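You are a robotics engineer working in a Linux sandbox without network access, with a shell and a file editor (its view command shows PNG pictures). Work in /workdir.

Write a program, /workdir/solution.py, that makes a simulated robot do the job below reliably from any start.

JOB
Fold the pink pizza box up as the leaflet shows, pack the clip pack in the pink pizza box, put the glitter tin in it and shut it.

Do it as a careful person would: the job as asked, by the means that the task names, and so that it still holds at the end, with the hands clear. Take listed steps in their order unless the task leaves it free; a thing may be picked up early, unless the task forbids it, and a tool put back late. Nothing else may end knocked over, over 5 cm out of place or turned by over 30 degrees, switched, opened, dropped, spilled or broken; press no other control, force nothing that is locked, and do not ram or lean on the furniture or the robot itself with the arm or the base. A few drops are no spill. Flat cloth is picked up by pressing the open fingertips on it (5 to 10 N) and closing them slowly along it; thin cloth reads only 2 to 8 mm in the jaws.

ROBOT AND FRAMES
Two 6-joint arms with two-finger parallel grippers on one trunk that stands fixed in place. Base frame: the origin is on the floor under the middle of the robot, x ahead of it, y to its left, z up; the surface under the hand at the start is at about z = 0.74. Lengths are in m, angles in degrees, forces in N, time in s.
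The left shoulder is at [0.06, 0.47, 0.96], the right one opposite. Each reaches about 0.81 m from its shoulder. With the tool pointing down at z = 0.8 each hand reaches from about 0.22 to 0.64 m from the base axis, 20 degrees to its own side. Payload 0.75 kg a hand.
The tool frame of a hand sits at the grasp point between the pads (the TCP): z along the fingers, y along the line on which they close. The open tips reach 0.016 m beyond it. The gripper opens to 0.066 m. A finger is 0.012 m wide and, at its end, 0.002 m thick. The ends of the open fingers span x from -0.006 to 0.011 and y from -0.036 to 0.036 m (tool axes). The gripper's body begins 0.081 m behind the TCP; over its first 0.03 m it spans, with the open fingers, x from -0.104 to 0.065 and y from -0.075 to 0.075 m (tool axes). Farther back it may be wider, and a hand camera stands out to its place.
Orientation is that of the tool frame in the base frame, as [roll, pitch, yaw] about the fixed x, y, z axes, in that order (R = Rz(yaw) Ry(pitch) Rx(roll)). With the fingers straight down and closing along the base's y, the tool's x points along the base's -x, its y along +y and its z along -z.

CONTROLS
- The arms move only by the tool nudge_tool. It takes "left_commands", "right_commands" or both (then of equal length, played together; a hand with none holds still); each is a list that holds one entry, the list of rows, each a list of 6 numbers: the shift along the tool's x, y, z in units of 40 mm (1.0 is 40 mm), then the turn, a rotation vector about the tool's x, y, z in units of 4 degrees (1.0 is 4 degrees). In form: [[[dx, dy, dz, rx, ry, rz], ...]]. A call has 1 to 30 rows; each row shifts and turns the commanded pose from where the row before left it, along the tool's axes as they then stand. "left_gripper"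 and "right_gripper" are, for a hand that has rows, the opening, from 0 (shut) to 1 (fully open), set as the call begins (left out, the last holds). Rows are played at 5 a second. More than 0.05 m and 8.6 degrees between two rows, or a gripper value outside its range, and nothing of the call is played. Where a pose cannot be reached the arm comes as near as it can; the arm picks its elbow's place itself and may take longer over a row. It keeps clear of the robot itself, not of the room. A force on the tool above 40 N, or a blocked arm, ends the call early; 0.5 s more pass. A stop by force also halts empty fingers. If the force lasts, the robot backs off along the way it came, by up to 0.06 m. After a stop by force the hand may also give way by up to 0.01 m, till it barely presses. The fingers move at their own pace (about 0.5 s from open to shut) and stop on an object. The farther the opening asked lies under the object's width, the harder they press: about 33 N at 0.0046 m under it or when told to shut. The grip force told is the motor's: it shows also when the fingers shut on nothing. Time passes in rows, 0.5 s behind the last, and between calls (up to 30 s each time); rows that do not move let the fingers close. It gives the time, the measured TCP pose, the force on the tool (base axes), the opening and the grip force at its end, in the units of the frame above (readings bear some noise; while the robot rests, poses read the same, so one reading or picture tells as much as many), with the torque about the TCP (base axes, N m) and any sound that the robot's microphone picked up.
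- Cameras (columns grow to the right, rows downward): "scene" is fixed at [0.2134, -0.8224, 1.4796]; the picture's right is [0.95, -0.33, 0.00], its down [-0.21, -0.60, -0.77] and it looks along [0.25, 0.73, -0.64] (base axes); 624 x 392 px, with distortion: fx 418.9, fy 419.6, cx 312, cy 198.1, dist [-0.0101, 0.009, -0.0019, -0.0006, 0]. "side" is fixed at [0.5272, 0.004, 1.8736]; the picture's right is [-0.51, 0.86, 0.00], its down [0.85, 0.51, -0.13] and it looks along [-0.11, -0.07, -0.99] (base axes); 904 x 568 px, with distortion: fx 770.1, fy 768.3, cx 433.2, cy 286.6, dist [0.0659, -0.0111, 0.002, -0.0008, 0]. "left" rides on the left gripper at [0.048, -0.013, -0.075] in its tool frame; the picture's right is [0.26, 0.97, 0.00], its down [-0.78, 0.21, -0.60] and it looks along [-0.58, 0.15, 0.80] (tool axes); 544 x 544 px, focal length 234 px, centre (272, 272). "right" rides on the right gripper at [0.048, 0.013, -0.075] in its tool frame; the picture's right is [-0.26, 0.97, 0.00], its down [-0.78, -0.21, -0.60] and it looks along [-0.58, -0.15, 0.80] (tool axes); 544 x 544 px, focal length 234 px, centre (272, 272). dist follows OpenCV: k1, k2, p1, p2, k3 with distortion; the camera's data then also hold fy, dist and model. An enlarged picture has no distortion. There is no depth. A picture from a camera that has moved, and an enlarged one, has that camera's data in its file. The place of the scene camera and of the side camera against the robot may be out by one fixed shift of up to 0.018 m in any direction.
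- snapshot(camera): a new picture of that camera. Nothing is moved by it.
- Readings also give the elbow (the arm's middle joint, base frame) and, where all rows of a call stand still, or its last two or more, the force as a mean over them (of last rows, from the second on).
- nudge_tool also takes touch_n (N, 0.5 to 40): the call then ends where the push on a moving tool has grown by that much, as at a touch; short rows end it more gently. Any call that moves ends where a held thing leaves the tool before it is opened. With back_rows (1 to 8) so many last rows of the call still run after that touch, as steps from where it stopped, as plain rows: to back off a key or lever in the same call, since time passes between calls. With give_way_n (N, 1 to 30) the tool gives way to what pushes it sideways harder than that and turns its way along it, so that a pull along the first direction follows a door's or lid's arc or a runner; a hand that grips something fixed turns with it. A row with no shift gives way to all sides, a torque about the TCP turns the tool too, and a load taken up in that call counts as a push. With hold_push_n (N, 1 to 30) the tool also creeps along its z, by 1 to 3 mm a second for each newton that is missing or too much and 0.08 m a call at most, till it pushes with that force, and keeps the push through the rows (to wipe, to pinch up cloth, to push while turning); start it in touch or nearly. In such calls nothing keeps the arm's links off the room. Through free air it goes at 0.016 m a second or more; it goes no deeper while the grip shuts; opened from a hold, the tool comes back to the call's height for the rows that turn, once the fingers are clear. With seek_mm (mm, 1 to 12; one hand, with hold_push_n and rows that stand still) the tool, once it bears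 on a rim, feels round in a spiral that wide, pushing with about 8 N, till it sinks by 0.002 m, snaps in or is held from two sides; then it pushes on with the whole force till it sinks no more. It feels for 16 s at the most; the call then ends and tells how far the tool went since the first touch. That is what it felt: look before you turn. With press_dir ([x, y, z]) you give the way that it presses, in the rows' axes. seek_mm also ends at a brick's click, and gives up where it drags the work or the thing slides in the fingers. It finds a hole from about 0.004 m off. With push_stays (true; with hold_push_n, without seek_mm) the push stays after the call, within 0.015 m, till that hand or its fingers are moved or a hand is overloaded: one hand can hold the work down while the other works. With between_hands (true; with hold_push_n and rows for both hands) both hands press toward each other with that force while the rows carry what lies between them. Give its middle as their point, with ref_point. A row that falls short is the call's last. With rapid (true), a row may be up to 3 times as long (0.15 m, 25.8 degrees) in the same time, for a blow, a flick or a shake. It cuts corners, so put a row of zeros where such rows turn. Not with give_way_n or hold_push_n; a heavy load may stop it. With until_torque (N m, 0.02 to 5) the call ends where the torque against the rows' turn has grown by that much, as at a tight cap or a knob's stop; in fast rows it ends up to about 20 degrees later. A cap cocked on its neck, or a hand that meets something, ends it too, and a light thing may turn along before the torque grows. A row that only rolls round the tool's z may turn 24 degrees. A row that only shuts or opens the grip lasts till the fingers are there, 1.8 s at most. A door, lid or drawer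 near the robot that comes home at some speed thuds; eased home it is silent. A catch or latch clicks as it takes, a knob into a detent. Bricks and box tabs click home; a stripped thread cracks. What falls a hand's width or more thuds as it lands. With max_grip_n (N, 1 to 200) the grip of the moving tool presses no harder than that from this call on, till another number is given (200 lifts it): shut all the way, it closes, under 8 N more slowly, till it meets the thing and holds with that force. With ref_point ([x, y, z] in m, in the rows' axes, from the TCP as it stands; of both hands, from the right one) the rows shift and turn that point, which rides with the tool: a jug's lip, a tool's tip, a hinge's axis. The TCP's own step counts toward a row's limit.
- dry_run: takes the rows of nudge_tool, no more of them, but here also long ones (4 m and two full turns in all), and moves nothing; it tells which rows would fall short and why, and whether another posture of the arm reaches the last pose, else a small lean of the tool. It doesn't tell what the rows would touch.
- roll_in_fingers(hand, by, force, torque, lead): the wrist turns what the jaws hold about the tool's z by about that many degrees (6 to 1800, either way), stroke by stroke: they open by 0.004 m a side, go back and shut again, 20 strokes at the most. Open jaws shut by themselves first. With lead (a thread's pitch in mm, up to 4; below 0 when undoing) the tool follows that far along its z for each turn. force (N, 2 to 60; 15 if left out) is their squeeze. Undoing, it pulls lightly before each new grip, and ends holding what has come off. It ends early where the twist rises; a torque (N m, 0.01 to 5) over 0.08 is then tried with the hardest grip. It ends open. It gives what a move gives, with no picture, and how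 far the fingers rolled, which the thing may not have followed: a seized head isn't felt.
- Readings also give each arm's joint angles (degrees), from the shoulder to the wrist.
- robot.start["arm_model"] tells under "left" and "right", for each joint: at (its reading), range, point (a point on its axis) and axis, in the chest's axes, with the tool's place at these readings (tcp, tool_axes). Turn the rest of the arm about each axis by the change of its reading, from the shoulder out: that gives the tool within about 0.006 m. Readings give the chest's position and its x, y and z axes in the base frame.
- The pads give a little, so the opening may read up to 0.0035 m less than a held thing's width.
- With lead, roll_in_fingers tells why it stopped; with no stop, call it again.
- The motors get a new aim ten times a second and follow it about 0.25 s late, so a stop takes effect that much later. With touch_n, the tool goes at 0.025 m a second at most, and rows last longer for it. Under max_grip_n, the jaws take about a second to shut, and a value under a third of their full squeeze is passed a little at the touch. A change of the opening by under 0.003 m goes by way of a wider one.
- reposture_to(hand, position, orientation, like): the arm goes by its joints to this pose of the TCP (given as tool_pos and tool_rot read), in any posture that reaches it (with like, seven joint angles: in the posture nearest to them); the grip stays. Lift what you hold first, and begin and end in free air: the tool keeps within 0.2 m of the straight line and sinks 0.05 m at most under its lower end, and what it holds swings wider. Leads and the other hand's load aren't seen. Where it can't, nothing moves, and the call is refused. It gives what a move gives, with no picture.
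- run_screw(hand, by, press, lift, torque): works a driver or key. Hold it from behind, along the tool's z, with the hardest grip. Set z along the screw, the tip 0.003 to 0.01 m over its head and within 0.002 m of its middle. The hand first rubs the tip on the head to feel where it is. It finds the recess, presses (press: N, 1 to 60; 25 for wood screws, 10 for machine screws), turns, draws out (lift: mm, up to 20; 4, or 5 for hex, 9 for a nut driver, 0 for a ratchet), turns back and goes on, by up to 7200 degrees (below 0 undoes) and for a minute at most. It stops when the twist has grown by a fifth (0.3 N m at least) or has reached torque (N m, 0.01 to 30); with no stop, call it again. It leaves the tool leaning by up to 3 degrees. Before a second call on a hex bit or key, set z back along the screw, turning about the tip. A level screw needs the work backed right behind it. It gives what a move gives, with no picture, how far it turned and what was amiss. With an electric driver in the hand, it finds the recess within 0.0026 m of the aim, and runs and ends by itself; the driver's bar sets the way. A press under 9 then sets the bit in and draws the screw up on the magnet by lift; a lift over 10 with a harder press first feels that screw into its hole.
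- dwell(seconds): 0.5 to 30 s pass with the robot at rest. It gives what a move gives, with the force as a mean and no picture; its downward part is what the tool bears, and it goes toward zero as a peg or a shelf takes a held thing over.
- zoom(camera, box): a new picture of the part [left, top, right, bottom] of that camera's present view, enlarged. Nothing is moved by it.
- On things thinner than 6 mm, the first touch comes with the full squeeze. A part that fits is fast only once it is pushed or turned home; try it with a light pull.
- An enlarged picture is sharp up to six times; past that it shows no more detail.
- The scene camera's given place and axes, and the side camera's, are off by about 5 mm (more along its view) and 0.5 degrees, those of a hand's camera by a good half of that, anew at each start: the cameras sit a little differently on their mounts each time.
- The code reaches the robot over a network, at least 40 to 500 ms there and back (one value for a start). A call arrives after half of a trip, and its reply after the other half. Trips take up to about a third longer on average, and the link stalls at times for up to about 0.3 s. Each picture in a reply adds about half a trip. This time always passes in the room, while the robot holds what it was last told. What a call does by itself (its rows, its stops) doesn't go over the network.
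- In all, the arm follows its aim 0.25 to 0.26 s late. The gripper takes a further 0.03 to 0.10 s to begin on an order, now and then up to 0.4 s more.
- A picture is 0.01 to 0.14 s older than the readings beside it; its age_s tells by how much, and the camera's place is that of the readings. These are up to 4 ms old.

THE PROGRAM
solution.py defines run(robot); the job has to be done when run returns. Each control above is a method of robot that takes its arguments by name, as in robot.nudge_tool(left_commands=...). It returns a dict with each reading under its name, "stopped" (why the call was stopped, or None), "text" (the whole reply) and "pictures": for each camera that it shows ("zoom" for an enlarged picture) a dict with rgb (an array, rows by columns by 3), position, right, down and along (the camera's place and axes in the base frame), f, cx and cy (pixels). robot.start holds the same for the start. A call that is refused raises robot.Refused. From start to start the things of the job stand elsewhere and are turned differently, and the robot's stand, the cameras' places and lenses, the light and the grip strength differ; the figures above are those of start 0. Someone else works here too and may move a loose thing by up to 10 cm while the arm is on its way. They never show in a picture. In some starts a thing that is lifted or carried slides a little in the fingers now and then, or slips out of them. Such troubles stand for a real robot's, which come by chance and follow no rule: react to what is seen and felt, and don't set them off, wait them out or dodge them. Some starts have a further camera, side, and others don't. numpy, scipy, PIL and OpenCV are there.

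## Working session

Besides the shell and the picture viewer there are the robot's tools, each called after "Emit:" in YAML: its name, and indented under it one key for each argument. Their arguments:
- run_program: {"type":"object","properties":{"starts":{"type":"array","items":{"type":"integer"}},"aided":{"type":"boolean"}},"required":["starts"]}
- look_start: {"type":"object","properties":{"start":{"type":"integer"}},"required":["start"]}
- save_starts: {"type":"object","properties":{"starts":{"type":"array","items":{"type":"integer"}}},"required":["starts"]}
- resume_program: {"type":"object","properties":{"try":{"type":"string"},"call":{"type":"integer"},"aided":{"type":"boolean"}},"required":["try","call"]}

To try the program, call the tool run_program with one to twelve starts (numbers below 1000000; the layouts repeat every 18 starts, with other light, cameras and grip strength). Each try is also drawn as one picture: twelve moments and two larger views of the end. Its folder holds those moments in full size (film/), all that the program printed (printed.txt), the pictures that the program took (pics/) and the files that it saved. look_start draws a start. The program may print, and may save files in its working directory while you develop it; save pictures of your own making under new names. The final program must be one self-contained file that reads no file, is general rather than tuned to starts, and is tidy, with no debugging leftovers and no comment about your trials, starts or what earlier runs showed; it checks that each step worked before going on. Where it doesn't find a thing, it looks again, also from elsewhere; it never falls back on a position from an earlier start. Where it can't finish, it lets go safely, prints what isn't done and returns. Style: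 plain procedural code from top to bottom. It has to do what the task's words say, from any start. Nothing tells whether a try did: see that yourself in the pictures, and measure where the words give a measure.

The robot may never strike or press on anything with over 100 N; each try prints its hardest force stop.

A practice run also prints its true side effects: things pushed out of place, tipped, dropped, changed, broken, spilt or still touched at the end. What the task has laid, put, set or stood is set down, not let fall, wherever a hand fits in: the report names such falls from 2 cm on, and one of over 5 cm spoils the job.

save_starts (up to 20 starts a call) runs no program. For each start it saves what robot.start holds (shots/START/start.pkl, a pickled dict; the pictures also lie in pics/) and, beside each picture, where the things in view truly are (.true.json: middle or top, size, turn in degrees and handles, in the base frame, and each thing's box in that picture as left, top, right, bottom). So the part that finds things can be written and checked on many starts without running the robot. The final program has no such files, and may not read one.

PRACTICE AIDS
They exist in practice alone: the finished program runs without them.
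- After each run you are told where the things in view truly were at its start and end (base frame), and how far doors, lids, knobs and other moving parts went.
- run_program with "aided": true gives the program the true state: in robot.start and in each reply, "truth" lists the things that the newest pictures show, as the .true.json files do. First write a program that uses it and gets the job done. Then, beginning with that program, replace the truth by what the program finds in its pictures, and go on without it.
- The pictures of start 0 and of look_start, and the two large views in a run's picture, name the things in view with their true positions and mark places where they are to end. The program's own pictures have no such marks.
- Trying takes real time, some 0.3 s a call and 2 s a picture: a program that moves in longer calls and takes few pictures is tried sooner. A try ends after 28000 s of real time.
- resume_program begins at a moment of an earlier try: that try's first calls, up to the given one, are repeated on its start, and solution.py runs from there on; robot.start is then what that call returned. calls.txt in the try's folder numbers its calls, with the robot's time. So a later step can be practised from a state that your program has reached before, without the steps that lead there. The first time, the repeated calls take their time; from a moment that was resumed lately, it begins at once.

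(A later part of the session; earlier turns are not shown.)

```bash
cd /workdir && cat dev/box.py dev/dbg.py dev/cal0.py
```

```text
TABLE = 0.74
BOX = {'pose': np.zeros(3), 'angles': {}}


def mirrored(points, side):
    return [(side * u, v) for u, v in points]


def both_halves(points):
    return points + mirrored(points, -1)[::-1]


# The blank in mm: u runs away from the robot, v toward the front wall. Parent, hinge point, hinge axis, outline.
PANELS = {
    'base': (None, None, None, both_halves([(101.5, -106.5), (101.5, 106.5)])),
    'front': ('base', (0, 106.5), (1, 0), both_halves([(101.5, 106.5), (103, 114), (103, 155.7)])),
    'top': ('front', (0, 155.7), (1, 0), both_halves([(99, 155.7), (99, 162.4)])),
    'inner': ('top', (0, 162.4), (1, 0),
              both_halves([(99, 162.4), (96, 209.5), (73, 209.5), (71, 212.5), (41, 212.5), (39, 209.5)])),
    'back': ('base', (0, -106.5), (-1, 0), both_halves([(102, -155.8), (102, -106.5)])),
    'lid': ('back', (0, -155.8), (-1, 0), both_halves([(98, -359), (98, -155.8)])),
    'flap': ('lid', (0, -359), (-1, 0), both_halves([(81, -400.5), (93, -359)]))}
for NAME, SIGN in (('far', 1), ('near', -1)):
    PANELS[NAME] = ('base', (SIGN * 101.5, 0), (0, -SIGN),
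                    mirrored([(101.5, -103.2), (150.7, -103.2), (150.7, 103.2), (101.5, 103.2)], SIGN))
    PANELS[NAME + ' front ear'] = (NAME, (0, 103.2), (1, 0),
                                   mirrored([(104.5, 103.2), (149, 103.2), (149, 143.5), (139, 163), (104.5, 163)], SIGN))
    PANELS[NAME + ' back ear'] = (NAME, (0, -103.2), (-1, 0),
                                  mirrored([(104.5, -103.2), (104.5, -159.5), (139, -159.5), (149, -139), (149, -103.2)], SIGN))
    PANELS[NAME + ' wing'] = ('lid', (SIGN * 97, 0), (0, -SIGN),
                              mirrored([(98, -162), (98, -352), (138.5, -337), (138.5, -207), (131, -191), (122, -178),
                                        (113, -168.5), (106, -163.5)], SIGN))
SIGNS = {'far': 1, 'near': -1}


def way(u, v, z):
    return turn([0, 0, BOX['pose'][2]]) @ np.array([u, v, z], float)


def at(u, v, z):
    return way(u, v, z) / 1000 + [BOX['pose'][0], BOX['pose'][1], TABLE]


def frames(pose, angles):
    """For each panel, the matrix and offset that take a point of the flat blank (mm) to the base frame."""
    found = {'base': (turn([0, 0, pose[2]]) / 1000, np.array([pose[0], pose[1], TABLE]))}
    for name, (parent, point, axis, _) in PANELS.items():
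        if parent:
            (M, t), hinge, R = found[parent], np.r_[point, 1.5], about(np.r_[axis, 0], angles.get(name, 0))
            found[name] = (M @ R, t + M @ (hinge - R @ hinge))
    return found


def on(panel, point, changes=None):
    """Where a point of the flat blank is, with the hinges as last seen but for these changes."""
    M, t = frames(BOX['pose'], {**BOX['angles'], **(changes or {})})[panel]
    return M @ np.array(point, float) + t


def project(picture, points):
    d = np.asarray(points) - np.array(picture['position'])
    z = np.maximum(d @ np.array(picture['along']), 1e-4)
    x, y = d @ np.array(picture['right']) / z, d @ np.array(picture['down']) / z
    if picture.get('dist') is not None:
        k1, k2, p1, p2, k3 = picture['dist']
        r = np.minimum(x * x + y * y, 2)
        g = 1 + k1 * r + k2 * r * r + k3 * r ** 3
        x, y = x * g + 2 * p1 * x * y + p2 * (r + 2 * x * x), y * g + p1 * (r + 2 * y * y) + 2 * p2 * x * y
    return np.stack([picture['f'] * x + picture['cx'], picture.get('fy', picture['f']) * y + picture['cy']], -1)
import pickle, time, base64, sys
np.set_printoptions(precision=1,suppress=True,linewidth=200)
TH=.003
SHORT={'right side':'near','left side':'far','right front ear':'near front ear','left front ear':'far front ear','right back ear':'near back ear','left back ear':'far back ear','front wall':'front','wall top':'top','inner wall':'inner','back wall':'back','lid':'lid','right lid wing':'near wing','left lid wing':'far wing','lid flap':'flap'}
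CEN={'base':(0,0),'back':(0,-131.2),'front':(0,131.2),'top':(0,159),'inner':(0,186.4),'lid':(0,-257.4),'far':(126,0),'near':(-126,0),'flap':(0,-379.6),'far back ear':(126,-130.7),'near back ear':(-126,-130.7),'far front ear':(126,132.4),'near front ear':(-126,132.4)}
def ab(k): return k if ' ' not in k else ''.join(w[0] for w in k.split())
def true_angles(truth=None):
    truth=truth or WORLD['reply'].get('truth',[])
    return {SHORT[t['name'][15:]]:t['now'] for t in truth if 'now' in t and t['name'][15:] in SHORT}
def true_box(truth=None):
    truth=truth or WORLD['reply'].get('truth',[])
    b=[t for t in truth if t['name']=='pink pizza box']
    return (b[0]['centre'],b[0]['yaw'],b[0]['tilt']) if b else None
def true_state(truth,known):
    a={**known,**true_angles(truth)}; b=true_box(truth); ta=true_angles(truth)
    if not b: return None,a
    F=frames([0,0,0],a); A=[(0,0)]; B=[b[0][:2]]
    for t in truth:
        k=SHORT.get(t['name'][15:]); ok=k in CEN; p=k
        while ok and p!='base': ok=p in ta; p=PANELS[p][0]
        if ok: A.append((F[k][0]@np.r_[CEN[k],1.5]+F[k][1])[:2]); B.append(t['centre'][:2])
    y0=np.radians(b[1]+360)%(2*np.pi)-np.pi
    if len(A)<4: return np.r_[b[0][:2],y0],a
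    A=np.array(A);B=np.array(B); x=A-A.mean(0); bb=B-B.mean(0)
    y=np.arctan2((x[:,0]*bb[:,1]-x[:,1]*bb[:,0]).sum(),(x*bb).sum()); y=y0+np.clip((y-y0+np.pi)%(2*np.pi)-np.pi,-.01,.01)
    return np.r_[B.mean(0)-turn([0,0,y])[:2,:2]@A.mean(0),y],a
def local(p):
    b=BOX['pose']; return turn([0,0,-b[2]])@(p-[b[0],b[1],TABLE])*1000
def say(tag,*hands):
    r=WORLD['reply']; s='%-7s t%.0f '%(tag,r['time']); I=lambda v:','.join('%.0f'%x for x in v)
    for h in hands: s+='%s %s e%s F%s w%.1f '%(h[0],I(local(true_pose(h)[0])),I(local(true_pose(h)[0])-local(aimed(h)[0])),I(turn([0,0,-BOX['pose'][2]])@ARM[h]['force']),1000*ARM[h]['width'])
    ta=true_angles(); old=WORLD.setdefault('said',{})
    s+=' '.join(('%s=%.1f' if v<10 else '%s=%.0f')%(ab(k),v) for k,v in sorted(ta.items()) if abs(v-old.get(k,0))>1)
    old.update({k:v for k,v in ta.items() if abs(v-old.get(k,0))>1})
    if true_box(): b=true_box(); s+=' B%d,%d,%.0f'%(*(np.array(b[0][:2])*1000),b[1]%360-180)+(' z%d tilt%d'%(b[0][2]*1000-741,b[2]) if b[2] or b[0][2]>.743 else '')
    s+=' '+' '.join(l for l in r['text'].split('\n') if not l.startswith(('left','right','time','chest','stop')))[:150]
    print(s)
_SERVO=open('servo.pkl','wb')
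_LOGF=open('log.txt','w')
def print(*a,_p=print): _p(*a,file=_LOGF,flush=True)
class Counted:
    def __init__(s,r,n): s.r=r; s.n=n; s.start=r.start; s.Refused=r.Refused; s.is_fake=type(r).__name__=='R'
    def __getattr__(s,k):
        def f(**kw):
            s.n+=1; r=getattr(s.r,k)(**kw)
            if k=='nudge_tool' and not s.is_fake:
                for h in HANDS:
                    if h+'_commands' in kw: pickle.dump(dict(h=h,n=s.n,sent=ARM[h]['sent'],aim=ARM[h]['aim'],lean=ARM[h]['lean'],push=ARM[h]['push'],bias=ARM[h]['bias'],q0=ARM[h]['q'],r={a[len(h)+1:]:b for a,b in r.items() if a.startswith(h)},cut=bool(r['stopped']) or 'out of reach' in r['text']),_SERVO); _SERVO.flush()
            if k=='snapshot' and not s.is_fake: pickle.dump((kw,r['pictures'],r.get('truth'),ARM,BOX),open('snap%03d.pkl'%s.n,'wb'))
            return r
        return f
def checkpoint(name):
    pickle.dump((name,WORLD['robot'].n,ARM,BOX,{k:v for k,v in WORLD.items() if k not in('robot','reply')}),open('cp_%s.pkl'%name,'wb')); print('CP',name,WORLD['robot'].n)
def stages(robot,fs):
    names=[f.__name__ for f in fs]
    if RESUME:
        name,n,a,b,w=pickle.loads(base64.b64decode(RESUME)); ARM.update({h:{'grip':a[h]['width'],**a[h]} for h in a}); BOX.update(b); WORLD.update(w); fs=fs[names.index(name)+1:]
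        WORLD['robot']=Counted(robot,n); WORLD['reply']=robot.start
    else: WORLD['robot']=Counted(robot,0)
    for f in fs: f(); checkpoint(f.__name__)
def shot(*cams):
    for c in cams: WORLD['robot'].snapshot(camera=c)
def look(*hands,expect=None,pose=None):
    R=WORLD['robot']
    if R.is_fake:
        if hasattr(R.r,'state'): BOX['pose'],BOX['angles']=R.r.state(); return
        BOX['angles'].update({k:min(92,BOX['angles'].get(k,0)+18) if len(expect)==1 and 0<v<80 else v for k,v in (expect or {}).items()})
        if pose is not None: BOX['pose']=np.array(pose,float)
        return
    for c in hands:
        t=R.snapshot(camera=c).get('truth',[]); p,a=true_state(t,BOX['angles']); BOX['angles']=a
        if p is not None: BOX['pose']=p
def outline():
    S=4; m=np.zeros((700*S,400*S),np.uint8); P=[];N=[]
    for k,v in PANELS.items(): cv2.fillPoly(m,[np.round((np.array(v[3])+[200,450])*S).astype(np.int32)],1)
    for k,v in PANELS.items():
        p=np.array(v[3],float); sg=np.sign(cv2.contourArea(p.astype(np.float32),True))
        for a,b in zip(p,np.roll(p,-1,0)):
            L=np.linalg.norm(b-a)
            if L<8: continue
            n=sg*np.array([b[1]-a[1],a[0]-b[0]])/L
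            for t in np.linspace(3/L,1-3/L,int(L/5)+1):
                q=a+(b-a)*t; o=[((q+n*d+[200,450])*S).astype(int) for d in (1,4,8)]
                if not any(m[c[1],c[0]] for c in o): P.append(q);N.append(n)
    return np.c_[np.array(P)/1000,np.full(len(P),TH)],np.c_[N,np.zeros(len(P))]
OP,ON=outline()
def moved(p,x):
    R=turn(x[3:]); q=dict(p); q['position']=np.array(p['position'])+x[:3]
    for k in ('right','down','along'): q[k]=R@np.array(p[k])
    return q
def fit_cam(p,box):
    Rb=turn([0,0,box[2]]); W=OP@Rb.T+[box[0],box[1],TABLE]; N=ON@Rb.T
    im=p['rgb'].astype(np.float32); pk=cv2.GaussianBlur(im[...,0]-im[...,1],(0,0),0.7); lum=im.max(2); x=np.zeros(6)
    for rng in (45,30,20,12,8,5,3,3):
        c=moved(p,x); a=project(c,W); t=project(c,W+np.cross(N,[0,0,1])*1e-3)-a; n=np.c_[t[:,1],-t[:,0]]; n/=np.linalg.norm(n,axis=1)[:,None]+1e-9
        n*=np.sign((n*(project(c,W+N*1e-3)-a)).sum(1))[:,None]
        s=np.arange(-rng-3,rng+3.1,.5); m=(a[:,None]+n[:,None]*s[None,:,None]-0.5).astype(np.float32)
        v=cv2.remap(pk,m[...,0],m[...,1],cv2.INTER_LINEAR,borderMode=cv2.BORDER_REPLICATE); l=cv2.remap(lum,m[...,0],m[...,1],cv2.INTER_LINEAR)
        g=(v[:,4:-8]-v[:,8:-4])*(l[:,12:]>55)*(v[:,:-12]>20)*(v[:,12:]<10); k=g.argmax(1).clip(1,g.shape[1]-2); I=np.arange(len(k))
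        den=g[I,k-1]-2*g[I,k]+g[I,k+1]; d=s[6:-6][k]+.25*np.clip((g[I,k-1]-g[I,k+1])/np.minimum(den,-1e-3),-2,2)
        ok=(g[I,k]>10)&(a>4).all(1)&(a<540).all(1)
        J=np.stack([((project(moved(p,x+e*1e-4),W)-a)*n).sum(1)/1e-4 for e in np.eye(6)],1)[ok]; d=d[ok]; dx=np.zeros(6)
        Pi=np.diag(1/np.array([.02]*3+[.1]*3)**2)*max(1,rng/2)**2
        for it in range(8):
            w=1/(1+((d-J@dx)/(rng/6))**2); H=(J.T*w)@J+Pi; dx=np.linalg.solve(H,(J.T*w)@d-Pi@x)
        x=x+dx
    return x,ok.sum(),np.median(np.abs(d-J@dx)),np.linalg.inv(H)*.3**2
def camera_of(hand,pic,q):
    p,R=chain(hand,q)[:2]; P,T=true_pose(hand,q); m=ARM[hand]['mount']; M=T@turn(m[3:])@R.T
    c=dict(pic); c['position']=P+T@(R.T@(np.array(pic['position'])-p)+m[:3])
    for k in ('right','down','along'): c[k]=M@np.array(pic[k])
    return c
def calibrate0():
    box=BOX['pose']; c=np.array([box[0],box[1],TABLE]); shots={h:[] for h in HANDS}
    for k,(dx,dy,z,tilt,roll) in enumerate([(0,.2,.2,0,0),(.05,.16,.17,15,70),(-.02,.22,.14,20,-60),(.06,.16,.2,-8,20),(0,.16,.12,25,140),(0.02,.2,.16,0,-130)]):
        g={}
        for h in HANDS:
            p=np.array([.36+dx,(SIDE[h]*dy-.04 if h=='right' else dy-.05),TABLE+z]); g[h]=(p,leaning(h,p,tilt,roll))
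        for h in HANDS: jump(h,posture(h,g[h]))
        for h in HANDS:
            pic=WORLD['robot'].snapshot(camera=h)['pictures'][h]; x,n,res,C=fit_cam(pic,box)
            0 and print(h,k,n,'%.2f'%res,np.degrees(ARM[h]['aim']-ARM[h]['q'])*10)
            if n>60 and res<.25: shots[h].append((pic,ARM[h]['q'].copy(),moved(pic,x),C+np.diag([.0004]*3+[.001]*3)**2))
    pr=np.r_[[.03]*6,[.003]*3,[.005]*3,[.002]*3,[.003]*3]
    for h in HANDS:
        def res(x):
            ARM[h].update(offset=x[:6],mount=x[6:12],foot=x[12:]); out=[x/pr]
            for pic,q,m,C in shots[h]:
                c=camera_of(h,pic,q); A=np.array([c[k] for k in('right','down','along')]); B=np.array([m[k] for k in('right','down','along')])
                out.append(np.linalg.solve(np.linalg.cholesky(C),np.r_[c['position']-m['position'],turn_of(A.T@B)]))
            return np.hstack(out)
        x=np.zeros(18)
        for it in range(4):
            r=res(x); J=np.stack([(res(x+e*1e-5)-r)/1e-5 for e in np.eye(18)],1); x=x-np.linalg.lstsq(J,r,rcond=None)[0]
        r=res(x); print(h,'off',np.degrees(x[:6]),'mount',x[6:9]*1000,np.degrees(x[9:12]),'foot',x[12:15]*1000,np.degrees(x[15:]),'chi %.2f'%r[18:].std())
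def begin():
    robot=WORLD['robot']; set_up(robot); BOX['pose'],BOX['angles']=true_state(robot.start['truth'],{})
    for h in HANDS:
        p=np.array([.33,SIDE[h]*.2,.98]); jump(h,posture(h,(p,leaning(h,p,0))))
    if not robot.is_fake: calibrate0()
```

```bash
cd /workdir && sed -n 1,270p dev/moves.py
```

```text
TOP_ROLL = 40.0
# Distance from the lid's hinge, angle of the back wall and of the lid, tilt of the tool, forward and downward force.
LID_STATES = [(120, 60, 28, 50, 1, 0), (60, 64, 24, 50, 2, 0), (24, 68, 20, 50, 2, 0), (24, 80, 22, 50, 2, 0),
              (24, 91, 27, 48, 3, 1), (25, 92, 42, 44, 3, 4), (30, 91, 54, 40, 3, 4), (50, 90, 62, 36, 3, 3),
              (80, 90, 67, 32, 2, 2), (115, 90, 71, 30, 1, 1.5), (150, 90, 74, 30, 1, 1), (150, 90, 84, 30, 0, 2),
              (160, 90, 90, 30, 0, 10)]


def lifted(pose, height):
    return np.array([pose[0][0], pose[0][1], max(pose[0][2], TABLE + height)]), pose[1]


def rise(hand, height):
    """Take the load off the tips and lift them to this height over the table."""
    p, R = lifted(aimed(hand), height)
    if aimed(hand)[0][2] < TABLE + height - 0.005:
        back = next((d for d in (0, 0.01, 0.02) if joints_for(hand, (p - radial(hand, p) * d, R), ARM[hand]['aim'])[1] < 0.0005), 0.03)
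        move(hand, [(p - radial(hand, p) * back, R)], step=0.025, push=np.zeros((1, 3)))


def fly(hand, pose, height=0.11):
    """Bring the hand through free air to this height over a pose."""
    rise(hand, height)
    q = posture(hand, lifted(pose, height))
    if q is None:
        raise GiveUp('the %s hand cannot reach %s' % (hand, np.round(pose[0], 3)))
    jump(hand, q)


def overview(hand, u, v, **known):
    """Look at the box from above this point of it, with the jaws out of the way."""
    R = leaning(hand, at(u, v, 0), 27)
    fly(hand, (at(u, v, 0) - R[:, 2] * 0.2, R), 0.11)
    if ARM[hand]['grip'] < 0.06:
        move(hand, [aimed(hand)], grip=0.066, max_grip_n=200)
    look(hand, **known)


def park(hand):
    point = np.array([0.33, SIDE[hand] * 0.3 - 0.1, TABLE + 0.18])
    fly(hand, (point, leaning(hand, point, 15)))


def tip_down(R):
    """How far the lowest corner of the fingertips lies under their middle."""
    return 0.001 * abs(R[2, 2]) + 0.005 * abs(R[2, 0]) + 0.002 * abs(R[2, 1])


def hold(hand, point, R, force=18, width=0.05):
    """Press the fingertips on flat card."""
    pose = (point + EZ * tip_down(R), R)
    fly(hand, pose)
    move(hand, [(pose[0] + EZ * 0.015, R), (pose[0] + EZ * 0.005, R), pose], step=0.03, grip=width)
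    move(hand, [pose], push=[0, 0, -force])


def jaws(inner, out, R, roll, width):
    """Pose with the inner fingertip at a point and the tool rolled about it, so that the outer fingertip lifts."""
    spin = about(cross(out, EZ), roll)
    return inner + spin @ out * width / 2, spin @ R


def set_after(angle):
    """The angle at which a crease stays after it was bent this far."""
    return max(0.0, 0.58 * (angle - 14))


def stroke_plan(length, rest, inset, goal):
    """Flap angle, roll and opening, degree by degree, while the outer finger carries a flap's edge round its hinge."""
    steps, depth = [], length * np.sin(np.radians(rest))
    for angle in np.arange(rest, goal + 1):
        x, z = inset + length * np.cos(np.radians(angle)), length * np.sin(np.radians(angle))
        roll = np.degrees(np.arctan2(z, x) - np.arcsin(min(1, depth / np.hypot(x, z))))
        roll = min(TOP_ROLL, max(roll, TOP_ROLL * (angle - rest) / max(100 - rest, 35), steps[-1][1] if steps else 0))
        width = x * np.cos(np.radians(roll)) + z * np.sin(np.radians(roll))
        if width < 0.002:
            break
        if angle - roll > 90:
            width = inset * np.sin(np.radians(angle)) / np.sin(np.radians(angle - roll))
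        steps.append((angle, roll, width))
        if roll == TOP_ROLL and angle < 84:
            break
    return np.array(steps)


def catch_edge(hand, edge, out, R, width, press, level):
    """Set the outer fingertip on the table, draw it against a flat-lying edge and put the weight on the inner one."""
    def pose(gap, height, roll):
        return jaws(edge + out * gap + EZ * height - about(cross(out, EZ), roll) @ out * width, out, R, roll, width)
    move(hand, [pose(0.006, 0.014, -5)], step=0.02, twist=7.5, grip=width, max_grip_n=200)
    poses = [pose(0.006, 0.004, -5), pose(0.006, 0, -5), pose(0.002, 0, -5), pose(0, 0, -5), pose(0, 0, -5)]
    poses += [pose(0, 0, level), pose(0, 0, level)]
    return follow(hand, poses, [-EZ * down - out * pull for down, pull in ((0, 0), (7, 0), (7, 3), (7, 7), (7, 7), (12, 6), (press, 3))])


def first_stroke(hand, hinge, out, R, length, press, squeeze, level, top, inset=0.009):
    """Lift a flat-lying flap by its edge, with the inner fingertip standing on the card."""
    inner, width = hinge - out * inset + EZ * (0.003 + tip_down(R)), inset + length
    if level is None:
        inset = 0.007
        inner, width = hinge - out * inset + EZ * (0.003 + tip_down(R)), inset + length
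        move(hand, [jaws(inner + EZ * 0.012, out, R, -1.94, width + 0.009)], step=0.02, twist=7.5, grip=width + 0.009, max_grip_n=200)
        move(hand, [jaws(inner + EZ * height, out, R, -1.94, width + 0.009) for height in (0.005, 0.001, 0, 0)], push=np.outer([0, 0, -10, -press], EZ))
        move(hand, [jaws(inner, out, R, -1.94, width)], grip=width - 0.016, max_grip_n=squeeze, rest=2)
        rolls = [-4.4, -4.4, -1.4]
    else:
        catch_edge(hand, hinge + out * length + EZ * tip_down(R), out, R, width, press, level)
        rolls = [level]
    before = local(true_pose(hand)[0]), ARM[hand]['width']
    rolls += list(np.linspace(0, top, 2 + int(top / 6))[1:])
    follow(hand, [jaws(inner, out, R, roll, width - 0.002) for roll in rolls], [-EZ * press], grip={hand: width - 0.016}, max_grip_n=squeeze)
    return inner, before


def ease_off(hand, inner, out, R):
    """Take the load off the rolled fingers, open them and lift them clear."""
    roll = np.degrees(np.arcsin(-true_pose(hand)[1][:, 2] @ -out))
    move(hand, [jaws(inner, out, R, roll, ARM[hand]['width'])], push=[0, 0, -7], max_grip_n=6)
    move(hand, [jaws(inner, out, R, roll * part, 0.066) for part in (0.8, 0.6)], step=0.04, twist=8.4, grip=0.066)
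    move(hand, [jaws(inner + EZ * 0.008, out, R, roll * 0.4, 0.066), jaws(inner + EZ * 0.05, out, R, 0, 0.066)],
         step=0.03, twist=8.4, push=np.zeros((1, 3)), max_grip_n=200)


def stroke(hand, inner, out, R, steps, press):
    """One stroke, with the inner fingertip standing on the card while the outer one carries the flap's edge."""
    wide = min(0.066, steps[0, 2] + 0.009)
    move(hand, [jaws(inner + EZ * 0.012, out, R, -2, wide)], step=0.02, twist=7.5, grip=wide, max_grip_n=200)
    poses = [jaws(inner + EZ * height, out, R, -2, wide) for height in (0.005, 0.001, 0, 0)]
    if not (move(hand, poses, push=np.outer([0, 0, -10, -press], EZ))
            and move(hand, [jaws(inner, out, R, -2, steps[0, 2])], grip=steps[0, 2] - (0.016 if steps[0, 0] < 12 else 0.008), max_grip_n=12, rest=1)):
        return steps[0, 0]
    shift, done = max(ARM[hand]['width'] - steps[0, 2] - 0.002, -0.005), 0
    upright = int(np.argmax(steps[:, 1] > steps[-1, 1] - 0.1))
    ends = [upright] + [int(k) for k in np.linspace(upright, len(steps) - 1, 1 + int(np.ceil((len(steps) - upright - 4) / 28)))[1:]]
    for end in ends:
        rows = np.linspace(done, end, 3 if done else 7).astype(int)[1:]
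        poses = [jaws(inner, out, R, steps[k, 1], steps[k, 2] + shift) for k in rows]
        if not move(hand, poses, twist=8.4, grip=min(ARM[hand]['grip'], steps[end, 2] + shift - 0.006), max_grip_n=15):
            WORLD['cut'] = True
            break
        done = end
        if ARM[hand]['width'] > steps[end, 2] + shift + 0.005:
            break
    say('a%.0f w%.0f' % (steps[done, 0], steps[done, 2] * 1000), hand)
    return steps[done, 0]


def stroke_tool(hand, inner, out, steps):
    """The tool's orientation, as upright as the arm's reach allows, for a stroke."""
    along, choices = cross(EZ, out), []
    for tilt in (0, 0.08, -0.08, 0.15, -0.15, 0.3, -0.3, 0.45, -0.45):
        for side in (1, -1):
            R = tool_axes(along * tilt - EZ, along * side)
            some = [(0, -2, steps[0, 2])] + list(steps[::8]) + [steps[-1]]
            choices.append(([jaws(inner, out, R, 0, 0)] + [jaws(inner, out, R, roll, width) for _, roll, width in some],
                            abs(tilt) * (3 if steps[0, 0] < 5 else 1) + 0.2 * (R[:, 0] @ aimed(hand)[1][:, 0] < 0)))
    return easiest(hand, choices, least=0.3 if steps[0, 0] > 50 else -1)[0][1]


TESTS = [(12, None), (12, -2.3), (8, -2.3), (16, -2.3), (5, -2.3), (8, None), (12, -3.1), (12, -1.4)]


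def crease(hand, name, spot, goal):
    """Bend a flat-lying flap up, stroke by stroke, until it stays at the goal angle."""
    point, axis, outline = PANELS[name][1:]
    outward = np.array([-axis[1], axis[0]])
    length = max((np.array(outline) - point) @ outward) / 1000
    place = np.array(point) + spot * np.abs(axis)
    away = (at(*place, 0) - ARM[hand]['points'][1]) * [1, 1, 0]
    press = 25 - max(0, -way(*outward, 0) @ unit(away)) * 0.6 / (away @ away)
    expected, tries = 0, [TESTS[1], TESTS[2], TESTS[0], TESTS[3]] * 3
    for attempt in range(10):
        if attempt:
            look(hand, expect={name: expected}); say('SEEN')
        rest, out = max(0, BOX['angles'].get(name, 0)), way(*outward, 0)
        if rest > goal:
            return True
        inset = 0.009 if rest < 5 else min(0.058 - length * np.cos(np.radians(rest)), length + 0.002)
        steps = stroke_plan(length, rest, inset, 38 if rest < 5 else min(176, goal / 0.58 + 32))
        try:
            R = stroke_tool(hand, at(*place, 3) - out * inset, out, steps)
        except GiveUp:
            if rest < 45:
                raise
            return False
        if not attempt or R[:, 0] @ aimed(hand)[1][:, 0] < 0.5:
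            fly(hand, (at(*place, 0), R), 0.06)
            look(hand)
            out = way(*outward, 0)
        if not attempt and rest < 5 and name in SIGNS and WORLD.get('test'):
            scores = []
            for G, level in TESTS:
                inner, before = first_stroke(hand, at(*place, 0), out, R, length, press + 4 * (G > 12), G, level, 10)
                a, w, u = true_angles().get(name, -1), ARM[hand]['width'], local(true_pose(hand)[0])[0]
                move(hand, [aimed(hand)], rest=4)
                scores.append(true_angles().get(name, -1))
                print('T', G, level, 'tilt%.2f u%.1f z%.1f w%.1f -> a%.1f u%.1f w%.1f -> a%.1f w%.1f' % (R[:, 2] @ cross(EZ, out), abs(before[0][0]), before[0][2], before[1] * 1000, a, abs(u), w * 1000, scores[-1], ARM[hand]['width'] * 1000))
                ease_off(hand, inner, out, R)
                look(hand)
                out = way(*outward, 0)
            tries = [TESTS[k] for k in np.argsort(scores)[::-1][:5]] * 2
        if rest < 5:
            G, level = tries.pop(0)
            inner = first_stroke(hand, at(*place, 0), out, R, length, press + 4 * (G > 12), G, level, 33)[0]
            say('first %s %s' % (G, level), hand)
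            expected = 12
        else:
            inner = at(*place, 3) - out * inset + EZ * tip_down(R)
            expected = max(expected, set_after(stroke(hand, inner, out, R, steps, press - 4 * (rest > 12))))
        ease_off(hand, inner, out, R)
        if WORLD.pop('cut', False): press -= 3
    raise GiveUp('the %s does not stay up' % name)


def follow(hand, poses, forces, **options):
    """One row for each pose, with the tips pushing as given."""
    return play({hand: line(hand, poses, step=1, twist=90)}, push={hand: np.array(forces)}, **options)


def against(point, normal, R, depth):
    """Pose at which the shut fingers touch a point from behind the normal, this far up from their tips."""
    n = R.T @ normal
    n[2] = 0
    n = unit(n)
    reach = abs(n[1]) * (0.002 + 0.41 * depth) + abs(n[0]) * (0.005 + (0.2 if n[0] > 0 else 0.38) * depth)
    return point + R @ (EZ * depth - n * reach), R


# Balls that cover the gripper's body, cameras and wrist: x, y, z from the fingertips and radius, in mm.
BULK = np.array([[0, 60, -102, 27], [0, -60, -102, 27], [0, 0, -90, 38], [42, 0, -100, 28], [-65, 0, -132, 33],
                 [-103, 0, -132, 33], [-5, 0, -160, 48], [0, 0, -216, 48], [0, 0, -45, 36]]) / 1000


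def balls(pose):
    return BULK[:, :3] @ pose[1].T + pose[0]


def room(hand, pose, alone=False):
    """The least gap between the hand's body and the other hand, the table or the robot's stand."""
    mine, radii = balls(pose), BULK[:, 3]
    other = balls(aimed(HANDS[hand == 'left']))
    between = np.linalg.norm(mine[:, None] - other, axis=2) - radii[:, None] - radii
    stand = np.maximum(mine[:, 0] - 0.168, mine[:, 2] - 0.9) - radii
    return min(between.min() - 0.015 + alone, stand.min(), (mine[:-1, 2] - radii[:-1]).min() - TABLE + 0.01)


def easiest(hand, choices, shared=None, alone=False, least=-1.0):
    """Of several lists of poses, each with a cost, the one that suits the arm best."""
    best, chosen = least, None
    for poses, cost in sorted(choices, key=lambda choice: choice[1]):
        some = poses[::max(1, len(poses) // 4)] + poses[-1:]
        score = min(1, min(room(hand, pose, alone) for pose in poses[:shared]) / 0.015) - cost
        if score > best:
            score = min(score, ease(hand, some) - cost)
        if score > best:
            best, chosen = score, poses
    if chosen is None:
        for poses, cost in choices[:2 * (least < 0)]: print(np.array([room(hand, p) * 1000 for p in poses]), np.array([ease(hand, [p]) for p in poses]), [np.degrees(posture(hand, p)).round() for p in (poses[0], poses[-1]) if posture(hand, p) is not None])
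        raise GiveUp('the %s hand cannot reach the box' % hand)
    best < 0.4 and print('easiest', hand, sys._getframe(1).f_code.co_name, [c[0] is chosen for c in choices].index(True), '%.2f room %.0f ease %.2f' % (best, 1000 * min(room(hand, p, alone) for p in chosen[:shared]), ease(hand, chosen)))
    return chosen


def pin(hand, v, lean=35, force=20):
    """Hold the blank still with the open fingertips, the hand leaning out of the other one's way."""
    choices = []
    for u in (0, 25, 50):
        for tilt in (25, 35, 45):
```

```bash
cd /workdir && sed -n 270,520p dev/moves.py; cat dev/job.py
```

```text
        for tilt in (25, 35, 45):
            for skew in (0, 25, -25):
                R = leaning(hand, at(u, v, 3), tilt, 0, skew)
                choices.append(([(at(u, v, 3), R)], abs(skew - SIDE[hand] * -25) / 200 + abs(tilt - lean) / 100 + u / 200))
    hold(hand, *easiest(hand, choices)[0], force, 0.066)


def fold_ear(hand, side, end, goal):
    """Sweep an ear round its hinge with the shut fingertips."""
    ear, s = side + (' front ear' if end > 0 else ' back ear'), SIGNS[side]
    angles = np.r_[BOX['angles'].get(ear, 0) - 22, np.linspace(BOX['angles'].get(ear, 0), goal, 11)]
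    edge = [on(ear, (s * 149, end * 138, 0), {ear: angle}) for angle in angles]
    normals = [unit(on(ear, (s * 149, end * 138, 1), {ear: angle}) - point) for angle, point in zip(angles, edge)]
    choices = []
    for tilt in (0, 8, 16, 24, 32, 40):
        for skew in (0, 35, -35):
            for roll in (0, 60, -60, 120, -120):
                R = leaning(hand, edge[5], tilt, roll, skew)
                choices.append(([against(point, normal, R, 0.022) for point, normal in zip(edge, normals)], tilt / 60))
    poses = easiest(hand, choices)
    fly(hand, poses[0], 0.08)
    move(hand, poses[:1], step=0.025, grip=0)
    follow(hand, poses[1:], [normal * angle / 80 for angle, normal in zip(angles, normals)][1:], rest=1)
    say(ab(ear), hand)
    move(hand, [poses[-3], lifted(poses[-5], 0.09)], step=0.025, push=np.zeros((1, 3)))


def rolled(front, bend):
    """Hinge angles of the front wall: the crease next to it gives first, until the narrow top lies level."""
    top = min(max(bend / 2, bend - 13), 94)
    return {'front': front, 'top': top, 'inner': bend - top}


def wall_point(distance, front, bend):
    """Point on the outside of the inner wall, and its inward normal, with the front wall and the roll at these angles."""
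    point = on('inner', (0, 162.4 + distance, 0), rolled(front, bend))
    return point, unit(on('inner', (0, 162.4 + distance, 1), rolled(front, bend)) - point)


def raise_front(hand, other):
    """While the other hand lifts the blank by its far wall, get under the front wall; then bend it up."""
    states = [(front, 13) for front in (13, 24, 36, 48, 60, 72, 82)]
    choices = []
    for skew in (0, 15, -15, 30):
        out = about(EZ, skew) @ way(0, -1, 0)
        R = tool_axes(out - EZ * 1.1, -out)
        poses = [(at(40, 228, 17), R), (at(40, 200, 15), R)]
        poses += [(wall_point(33, *state)[0] - wall_point(33, *state)[1] * 0.004 + way(0.04, 0, 0), R) for state in states]
        choices.append((poses, abs(skew) / 100))
    poses = easiest(hand, choices)
    forces = [wall_point(33, *state)[1] * 1.5 for state in states]
    fly(hand, poses[0], 0.06)
    held, spin = aimed(other), about(way(0, -1, 0), 10)
    raised = at(-101.5, 0, 0) + spin @ (held[0] - at(-101.5, 0, 0)) + EZ * 0.012, spin @ held[1]
    move(other, [raised], step=0.012, twist=3, push=np.zeros((1, 3)))
    say('lifted', other)
    move(hand, poses[:2], step=0.015, grip=0, rest=1)
    say('under', hand)
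    move(other, [held], step=0.012, twist=3, push=[0, 0, 0])
    move(other, [held], push=[0, 0, -12])
    say('set', other)
    follow(hand, poses[2:], forces, rest=1)
    say('raised', hand)
    back = poses[-4][0] + way(0, 0.03, 0.03), poses[0][1]
    move(hand, [poses[-3], poses[-4], back], step=0.025, push=np.zeros((1, 3)))


def roll_front(hand, u):
    """One fingertip brings the inner wall over the ears and down while the other one holds the front wall up."""
    start = BOX['angles']['front'], BOX['angles']['top'] + BOX['angles']['inner']
    states = [(*state, None) for state in np.linspace(start, (86, max(24, start[1])), 5)]
    states += [(88, 40, None), (88, 55, None), (87, 70, 46), (87, 85, 43), (87, 106, 37), (88, 127, 28), (89, 143, 19), (89, 154, 13)]
    stages = []
    for front, bend, height in states:
        lead = wall_point(39, front, max(bend, start[1]))[0] + way(u / 1000, 0, 0)
        span = way(0, 0.043, -0.028) if height is None else on('front', (u, 106.5 + height, 0), rolled(front, bend)) - lead
        stages.append((lead, np.degrees(np.arcsin(unit(span)[2])), np.linalg.norm(span)))
    choices = []
    for side in (1, -1):
        for tilt in (0, 0.15, 0.3, 0.45):
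            R = tool_axes(way(tilt, 0, -1), way(side, 0, 0))
            poses = [jaws(lead, way(0, 1, 0), R, roll, width) for lead, roll, width in stages]
            choices.append(([(poses[0][0] + way(0, 0.02, 0), poses[0][1])] + poses + [(at(u, 102, 12), R)], tilt))
    poses = easiest(hand, choices)
    fly(hand, poses[0], 0.1)
    move(hand, poses[:1], step=0.02, grip=0.051, max_grip_n=200)
    pushes = [wall_point(39, *state[:2])[1] * 2 for state in states]
    follow(hand, poses[1:11], pushes[:10], rest=1)
    say('r5', hand)
    for pose, stage in zip(poses[11:-1], stages[10:]):
        move(hand, [pose], step=0.008, twist=5, grip=stage[2], push=way(0, -1.2, -2))
        say('r', hand)
    return poses[-1][1]


def seat_tabs(hand, u, R, rolls):
    """Squeeze the foot of the rolled wall, rocking the fingers so that the tabs ride over the floor and drop in."""
    def pose(roll, width, height=12):
        return jaws(at(u, 108, height), way(0, -1, 0), R, roll, width)
    move(hand, [pose(rolls[0], 0.022)], grip=0, max_grip_n=200, push=np.zeros((1, 3)), rest=2)
    say('shut', hand)
    for roll in rolls[1:]:
        if ARM[hand]['width'] > 0.012:
            for angle in (roll, -5):
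                move(hand, [pose(angle, ARM[hand]['width'])], twist=4, rest=1)
                say('rock%d' % angle, hand)
    move(hand, [pose(0, ARM[hand]['width'], 10)], max_grip_n=10, push=[0, 0, -12], rest=1)
    say('down', hand)


def grasp_wall(hand, choices, press, goals):
    """Take an upright wall between the fingers from above, and slide the box to a pose by it."""
    pose = easiest(hand, [([pose] + [carried(pose, goal) for goal in goals], cost) for pose, cost in choices])[0]
    fly(hand, pose, 0.09)
    move(hand, [(pose[0] - pose[1][:, 2] * 0.035, pose[1]), pose], step=0.02, grip=0.05, max_grip_n=200)
    move(hand, [pose], grip=0, max_grip_n=30, rest=2)
    say('grasp', hand)
    slide(hand, goals[0], press)


def grasp_front(hand, *goals):
    grasp_wall(hand, [((at(u, 103.2, 30), tool_axes(way(tilt, 0, -1), way(side, 0, 0))), tilt + abs(u) / 200)
                      for u in (0, -30) for tilt in (0, 0.15, 0.3, 0.45) for side in (1, -1)], 8, goals)


def grasp_side(hand, side, goal, press):
    grasp_wall(hand, [((at(SIGNS[side] * 101.5, -35, 32), tool_axes(way(0, tilt, -1), way(0, -1, 0))), abs(tilt - 0.6))
                      for tilt in (0.7, 0.6, 0.45, 0.3)], press, [goal])


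def let_go(hand, width, height):
    pose = aimed(hand)
    move(hand, [pose], grip=width, max_grip_n=200, push=np.zeros((1, 3)))
    move(hand, [(pose[0] - pose[1][:, 2] * 0.035, pose[1])])
    rise(hand, height)


def lid_point(distance, back, lid):
    angles = {'back': back, 'lid': lid}
    point = on('lid', (0, -155.8 - distance, 0), angles)
    return point, unit(on('lid', (0, -155.8 - distance, 1), angles) - point)


def backstop(hand):
    """Stand the open fingertips on the table before the front wall, so that the box cannot slide forward."""
    point = at(0, 115, 0)
    choices = [([(point, tool_axes(way(0, -np.tan(np.radians(tilt)), -1) + way(lean, 0, 0), way(0, 1, 0)))], abs(tilt - 38) / 50 + abs(lean))
               for tilt in (30, 38, 46) for lean in (0, -0.1, 0.1)]
    hold(hand, point, easiest(hand, choices)[0][1], 10, 0.066)


def lid_path(hand, rest, count):
    """Poses and forces with which the shut fingertips push the lid over from behind."""
    states = [(185, back, lid, 50, 0, 0) for back, lid in np.linspace(rest, (55, 30), 5)] + LID_STATES[:count]
    choices = []
    for skew in (0, -20, -40):
        out = about(EZ, skew) @ way(0, 1, 0)
        poses = [(lid_point(*state[:3])[0] - lid_point(*state[:3])[1] * 0.004, tool_axes(out * np.tan(np.radians(state[3])) - EZ, out))
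                 for state in states]
        under = lid_point(203, *rest)[0] + way(0, 0.012, -0.022)
        choices.append(([(under - way(0, 0.045, 0), poses[0][1]), (under, poses[0][1])] + poses[1:], -skew / 100))
    return easiest(hand, choices, 12), [np.zeros(3)] + [way(0, state[4], -state[5]) for state in states]


def raise_back(hand, other):
    """While the other hand tips the box by its front wall, get under the lid; then push the back wall upright."""
    poses, forces = lid_path(hand, (13, 7), 5)
    fly(hand, (poses[0][0] - way(0, 0.03, 0), poses[0][1]), 0.12)
    held, edge, spin = aimed(other), at(0, 108, 0), about(way(-1, 0, 0), 27)
    move(other, [(edge + spin @ (held[0] - edge), spin @ held[1])], twist=3.5, push=np.zeros((1, 3)), rest=2)
    say('tipped', other)
    shot(hand, 'scene')
    move(hand, [(poses[0][0] - way(0, 0.03, 0), poses[0][1]), (poses[1][0] + way(0, 0.02, 0), poses[1][1])], step=0.02, grip=0, max_grip_n=200)
    say('under', hand)
    move(other, [held], twist=3.5)
    move(other, [held], push=[0, 0, -8])
    say('set', other)
    move(hand, poses[2:10], step=0.03)
    move(hand, poses[10:], step=0.008, push=forces[-1], rest=1)
    say('upright', hand)
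    move(hand, poses[-2:4:-1] + [(poses[5][0] - way(0, 0.13, 0), poses[5][1])], step=0.025, push=np.zeros((1, 3)))
    rise(hand, 0.25)


def shut_lid(hand, other):
    """Push the lid over from behind, near its hinge so that the back wall comes upright first, and press it down."""
    poses, forces = lid_path(hand, (BOX['angles']['back'], BOX['angles']['lid']), None)
    fly(hand, poses[0], 0.25)
    move(hand, poses[:10], step=0.03, grip=0, max_grip_n=200)
    say('lid', hand)
    for pose, force in zip(poses[10:-2], forces[10:]):
        move(hand, [pose], step=0.012, push=force)
        say('lid', hand)
    rise(other, 0.075)
    R = aimed(other)[1]
    move(other, [(at(0, 135, 72), R)], grip=0)
    move(other, [(at(0, 91, 72), R)], step=0.012)
    say('guide', other)
    move(hand, [poses[-2]], step=0.008, push=forces[-2], rest=1)
    say('in', hand)
    move(other, [(at(0, 140, 80), R)])
    move(hand, [poses[-1]], step=0.008, push=forces[-1], rest=2)
    say('press', hand)
    move(hand, [lifted(poses[-1], 0.075)], step=0.008, push=np.zeros(3))
    rise(hand, 0.12)
    say('free', hand)


def carried(pose, goal):
    """Where a pose comes to lie when it moves with the box to a new place."""
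    spin = turn([0, 0, goal[2] - BOX['pose'][2]])
    return spin @ (pose[0] - at(0, 0, 0)) + [goal[0], goal[1], TABLE], spin @ pose[1]


def slide(hand, goal, press):
    """Slide the box to a pose with the hand that holds one of its walls, and press it on the table there."""
    pose = carried(aimed(hand), goal)
    move(hand, [pose], step=0.02, twist=4, push=np.zeros((1, 3)), rest=1)
    if press:
        move(hand, [pose], push=[0, 0, -press])
    BOX['pose'] = np.array(goal, float)


def stow(hand, centre, yaw, width, spots):
    """Carry a flat thing from the tray into the box."""
    choices = []
    for tilt in (0, 0.15, 0.3, 0.45, 0.6):
        for turned in yaw:
            along = about(EZ, turned) @ EX
            for spot, heading in spots:
                for side in (1, -1):
                    ahead = about(EZ, heading) @ way(1, 0, 0)
                    take = (centre * [1, 1, 0] + EZ * (TABLE + 0.014), tool_axes(along * tilt - EZ, along * side))
                    put = (at(*spot, 7), tool_axes(ahead * tilt - EZ, ahead * side))
                    choices.append(([take, lifted(take, 0.09), lifted(put, 0.09), put], tilt))
    take, over, above, put = easiest(hand, choices)
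    fly(hand, take, 0.08)
    move(hand, [take], step=0.015, grip=0.066, max_grip_n=200, rest=1)
    move(hand, [take], grip=0, max_grip_n=20, rest=3)
    say('take', hand)
    move(hand, [over, above], step=0.025, twist=8)
    move(hand, [put], step=0.015, rest=1)
    say('put', hand)
    move(hand, [put], grip=0.066, max_grip_n=200)
    rise(hand, 0.1)
import os
SG=float(os.environ.get('SG',81)); FAR_PLACE=[.345,-.19,0]; NEAR_PLACE=[.405,-.19,-.07]; PLACE={'far':FAR_PLACE,'near':NEAR_PLACE}


def tow(s,goal):
    rise('left',.08); grasp_side('right',s,goal,0); let_go('right',.066,.09); look('right'); say('towed'); pin('left',185)


def first_side():
    s=WORLD['first']='near' if BOX['pose'][0]>.42 else 'far'
    park('right'); pin('left',185)
    if not crease('right',s,-60,SG):
        tow(s,PLACE[s]); crease('right',s,-60,SG)


def second_side():
    s=WORLD['first']; o='far' if s=='near' else 'near'; tow(s,PLACE[o] if o=='near' else [.375,-.19,0]); crease('right',o,-60,SG)
    if o=='far': rise('left',.08); grasp_side('right',o,NEAR_PLACE,0); let_go('right',.066,.09); look('right')


def front_ears():
    for s in('near','far'):
        overview('left',0,110); grasp_side('right',s,NEAR_PLACE if s=='near' else [.335,-.2,0],12); look('left'); say('towed')
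        fold_ear('left',s,1,162)
        if s=='near': let_go('right',.066,.09)
    overview('left',0,110,expect={'near front ear':84,'far front ear':84}); say('seen')


def front_up():
    raise_front('left','right'); park('left'); slide('right',[.335,-.105,0],12)
    let_go('right',.066,.09); look('right'); pin('right',-45,45)
    overview('left',0,110,expect={'front':32,'top':1,'inner':14}); say('seen')


def front_roll():
    for attempt in range(2):
        R=roll_front('left',0)
        seat_tabs('left',0,R,[[-3,7,10],[2,9,12]][(VAR+attempt)%2])
        if ARM['left']['width']>.013:
            shot('left'); WORLD['robot'].zoom(camera='left',box=[140,120,400,380])
            p=aimed('left'); move('left',[p],grip=.028,max_grip_n=200,push=np.zeros((1,3)))
            rise('right',.03); T=tool_axes(way(0,1.2,-1),way(0,1,0))
            move('right',[(at(56,55,25),T),(at(56,62,11),T)],grip=0); say('pincer','right')
            for f in(6,14,22):
                play({'left':line('left',[p],1),'right':line('right',[(at(56,78+f*.7,11),T)],1)},push={'left':way(0,-f,0),'right':way(0,f,0)},rest=2); say('pinc','right','left')
                if true_angles().get('inner',0)>80: break
            play({'left':line('left',[p],1),'right':line('right',[(at(56,85,11),T)],1)},grip={'left':0},push={'left':np.zeros(3),'right':np.zeros(3)},rest=2,max_grip_n=15); say('pinc','left')
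            move('right',[(at(0,-45,40),T)]); move('left',[p],push=[0,0,-12],rest=1); say('down','left'); pin('right',-45,45)
        let_go('left',.03,.11)
        overview('left',0,60,expect={k:90 for k in('front','top','inner','far','near','far front ear','near front ear')}); say('seen')
        if BOX['angles']['front']>80: break
    else: raise GiveUp('front')
    rise('right',.1); park('right')


def back_ears():
    grasp_front('left',[.365,-.1,0],[.405,-.1,-.07])
    for s in('far','near'):
        if s=='near': slide('left',[.405,-.1,-.07],8)
        overview('right',0,-150); fold_ear('right',s,-1,165); look('right',expect={s+' back ear':87}); say('seen')


def wings():
    g=[84,84,90][VAR%3]
    crease('right','near wing',-270,g); crease('right','flap',0,[72,90][VAR//2%2])
    slide('left',[.365,-.1,0],8); overview('right',0,-200); crease('right','far wing',-270,g); slide('left',[.39,-.1,0],8)


def back_up():
    overview('right',0,-200); raise_back('right','left'); look('right','left',expect={'back':43,'lid':9}); say('seen','right')


def goods():
    slide('left',[.39,-.09,0],0); let_go('left',.03,.15); overview('left',0,60)
    T={t['name']:t for t in WORLD['things']}; c=T['clip pack']
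    stow('left',np.array(c['centre']),[c['yaw']+90,c['yaw']-90],.05,[((42,15),-90),((-42,15),-90)])
    stow('left',np.array(T['glitter tin']['centre']),range(-135,90,45),.053,[((-42*np.sign(local(aimed('left')[0])[0]),35),-60)])


def shut():
    overview('left',0,30); look('right'); backstop('left'); shut_lid('right','left'); look('left','right'); say('seen'); WORLD['robot'].dwell(seconds=3); look('left','right'); say('end'); shot('scene')


VAR={'1':0,'2':1,'5':2,'6':3,'15':4,'17':5,'0':1,'7':0}.get(os.getcwd().split('start')[-1],int(os.environ.get('VAR',0)))


def run(robot):
    WORLD.setdefault('things',robot.start.get('truth'))
    WORLD['test']=1
    try: stages(robot,[begin,first_side,second_side,front_ears,front_up,front_roll,back_ears,wings,back_up,goods,shut])
    except GiveUp:
        import traceback; print(traceback.format_exc()[-900:])
```

```bash
cd /workdir && grep -n "def rolled" -A 75 /tmp/moves_031.py; cat b.sh e.sh s.sh lg.sh; ls runs | tail -12
```

```text
242:def rolled(front, bend):
243-    """Hinge angles of the front wall, of which the narrow top takes the lesser share of the bend."""
244-    return {'front': front, 'top': bend * 0.23, 'inner': bend * 0.77}
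245-
246-
247-def wall_point(distance, front, bend):
248-    """Point on the outside of the inner wall, and its inward normal, with the front wall and the roll at these angles."""
249-    point = on('inner', (0, 162.4 + distance, 0), rolled(front, bend))
250-    return point, unit(on('inner', (0, 162.4 + distance, 1), rolled(front, bend)) - point)
251-
252-
253-def raise_front(hand, other):
254-    """While the other hand lifts the blank by its far wall, get under the front wall; then bend it up."""
255-    states = [(16, 6), (26, 11), (36, 18), (46, 26), (56, 34), (64, 42), (71, 50)]
256-    choices = []
257-    for skew in (0, 15, -15, 30):
258-        out = about(EZ, skew) @ way(0, -1, 0)
259-        R = tool_axes(out - EZ * 1.1, -out)
260-        poses = [(at(40, 228, 17), R), (at(40, 200, 15), R)]
261-        poses += [(wall_point(37, *state)[0] - wall_point(37, *state)[1] * 0.004 + way(0.04, 0, 0), R) for state in states]
262-        choices.append((poses, abs(skew) / 100))
263-    poses = easiest(hand, choices)
264-    forces = [wall_point(37, *state)[1] * spring_moment(state[0]) / 0.08 for state in states]
265-    fly(hand, poses[0], 0.06)
266-    held, spin = aimed(other), about(way(0, -1, 0), 10)
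267-    raised = at(-101.5, 0, 0) + spin @ (held[0] - at(-101.5, 0, 0)) + EZ * 0.012, spin @ held[1]
268-    move(other, [raised], step=0.012, twist=3, push=np.zeros((1, 3)))
269-    say('lifted', other)
270-    move(hand, poses[:2], step=0.015, grip=0, rest=1)
271-    say('under', hand)
272-    move(other, [held], step=0.012, twist=3, push=[0, 0, 0])
273-    move(other, [held], push=[0, 0, -12])
274-    say('set', other)
275-    follow(hand, poses[2:], forces, rest=1)
276-    say('raised', hand)
277-    back = poses[-4][0] + way(0, 0.03, 0.03), poses[0][1]
278-    move(hand, [poses[-3], poses[-4], back], step=0.025, push=np.zeros((1, 3)))
279-
280-
281-def roll_front(hand, u):
282-    """One fingertip brings the inner wall over the ears and down while the other one holds the front wall up."""
283-    start = BOX['angles']['front'], BOX['angles']['top'] + BOX['angles']['inner']
284-    states = [(*state, None) for state in np.linspace(start, (66, max(36, start[1])), 3)] + [(73, 50, None), (76, 64, None)]
285-    states += [(76, 78, 44), (75, 92, 41), (76, 108, 37), (80, 126, 32), (85, 145, 27)]
286-    stages = []
287-    for front, bend, height in states:
288-        lead = wall_point(42, front, max(bend, start[1]))[0] + way(u / 1000, 0, 0)
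289-        span = way(0, 0.039, -0.031) if height is None else on('front', (u, 106.5 + height, 0), rolled(front, bend)) - lead
290-        stages.append((lead, np.degrees(np.arcsin(unit(span)[2])), np.linalg.norm(span)))
291-    choices = []
292-    for side in (1, -1):
293-        for tilt in (0, 0.15, 0.3, 0.45):
294-            R = tool_axes(way(tilt, 0, -1), way(side, 0, 0))
295-            poses = [jaws(lead, way(0, 1, 0), R, roll, width) for lead, roll, width in stages]
296-            choices.append(([(poses[0][0] + way(0, 0.02, 0), poses[0][1])] + poses + [(at(u, 102, 25), R)], tilt))
297-    poses = easiest(hand, choices)
298-    fly(hand, poses[0], 0.1)
299-    move(hand, poses[:1], step=0.02, grip=0.05, max_grip_n=200)
300-    follow(hand, poses[1:6], [way(0, -0.4 * k, -0.15 * k * k) for k in range(5)], rest=1)
301-    say('r5', hand)
302-    for pose, stage in zip(poses[6:-1], stages[5:]):
303-        move(hand, [pose], step=0.008, twist=5, grip=stage[2], push=way(0, -1.2, -3.4))
304-        say('r', hand)
305-    move(hand, poses[-1:], grip=0.002, max_grip_n=25, push=way(0, -3, -2), rest=4)
306-    say('shut', hand)
307-
308-
309-def grasp_wall(hand, choices, press, goals):
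310-    """Take an upright wall between the fingers from above, and slide the box to a pose by it."""
311-    pose = easiest(hand, [([pose] + [carried(pose, goal) for goal in goals], cost) for pose, cost in choices])[0]
312-    fly(hand, pose, 0.09)
313-    move(hand, [(pose[0] - pose[1][:, 2] * 0.035, pose[1]), pose], step=0.02, grip=0.05, max_grip_n=200)
314-    move(hand, [pose], grip=0, max_grip_n=30, rest=2)
315-    say('grasp', hand)
316-    slide(hand, goals[0], press)
317-
#!/bin/bash
cd /workdir; ./mk.sh dev/arm.py dev/box.py dev/dbg.py dev/cal0.py dev/moves.py dev/job.py
#!/bin/bash
cd /workdir; ./mk.sh dev/arm.py dev/box.py dev/dbg.py dev/cal0.py dev/moves.py dev/$1.py
#!/bin/bash
cd /workdir; O=${OUT:-/tmp/fake}; mkdir -p $O; cat dev/arm.py dev/box.py dev/dbg.py dev/cal0.py dev/moves.py dev/$1.py > $O/sol.py; echo RESUME=None >> $O/sol.py; SOL=$O/sol.py OMP_NUM_THREADS=1 python3 tools/sim.py 2>&1 | tail -${TL:-70}
#!/bin/bash
cd /workdir; date; n=$(ls runs | tail -1 | cut -d_ -f1); for d in runs/${n}_*; do echo $d; tail -5 $d/printed.txt | cut -c1-200; grep -v ' off \[' $d/log.txt | cut -c1-${1:-170}; done
031_start15
031_start17
031_start2
031_start5
031_start6
032_start0
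032_start1
032_start15
032_start17
032_start2
032_start5
032_start6
```

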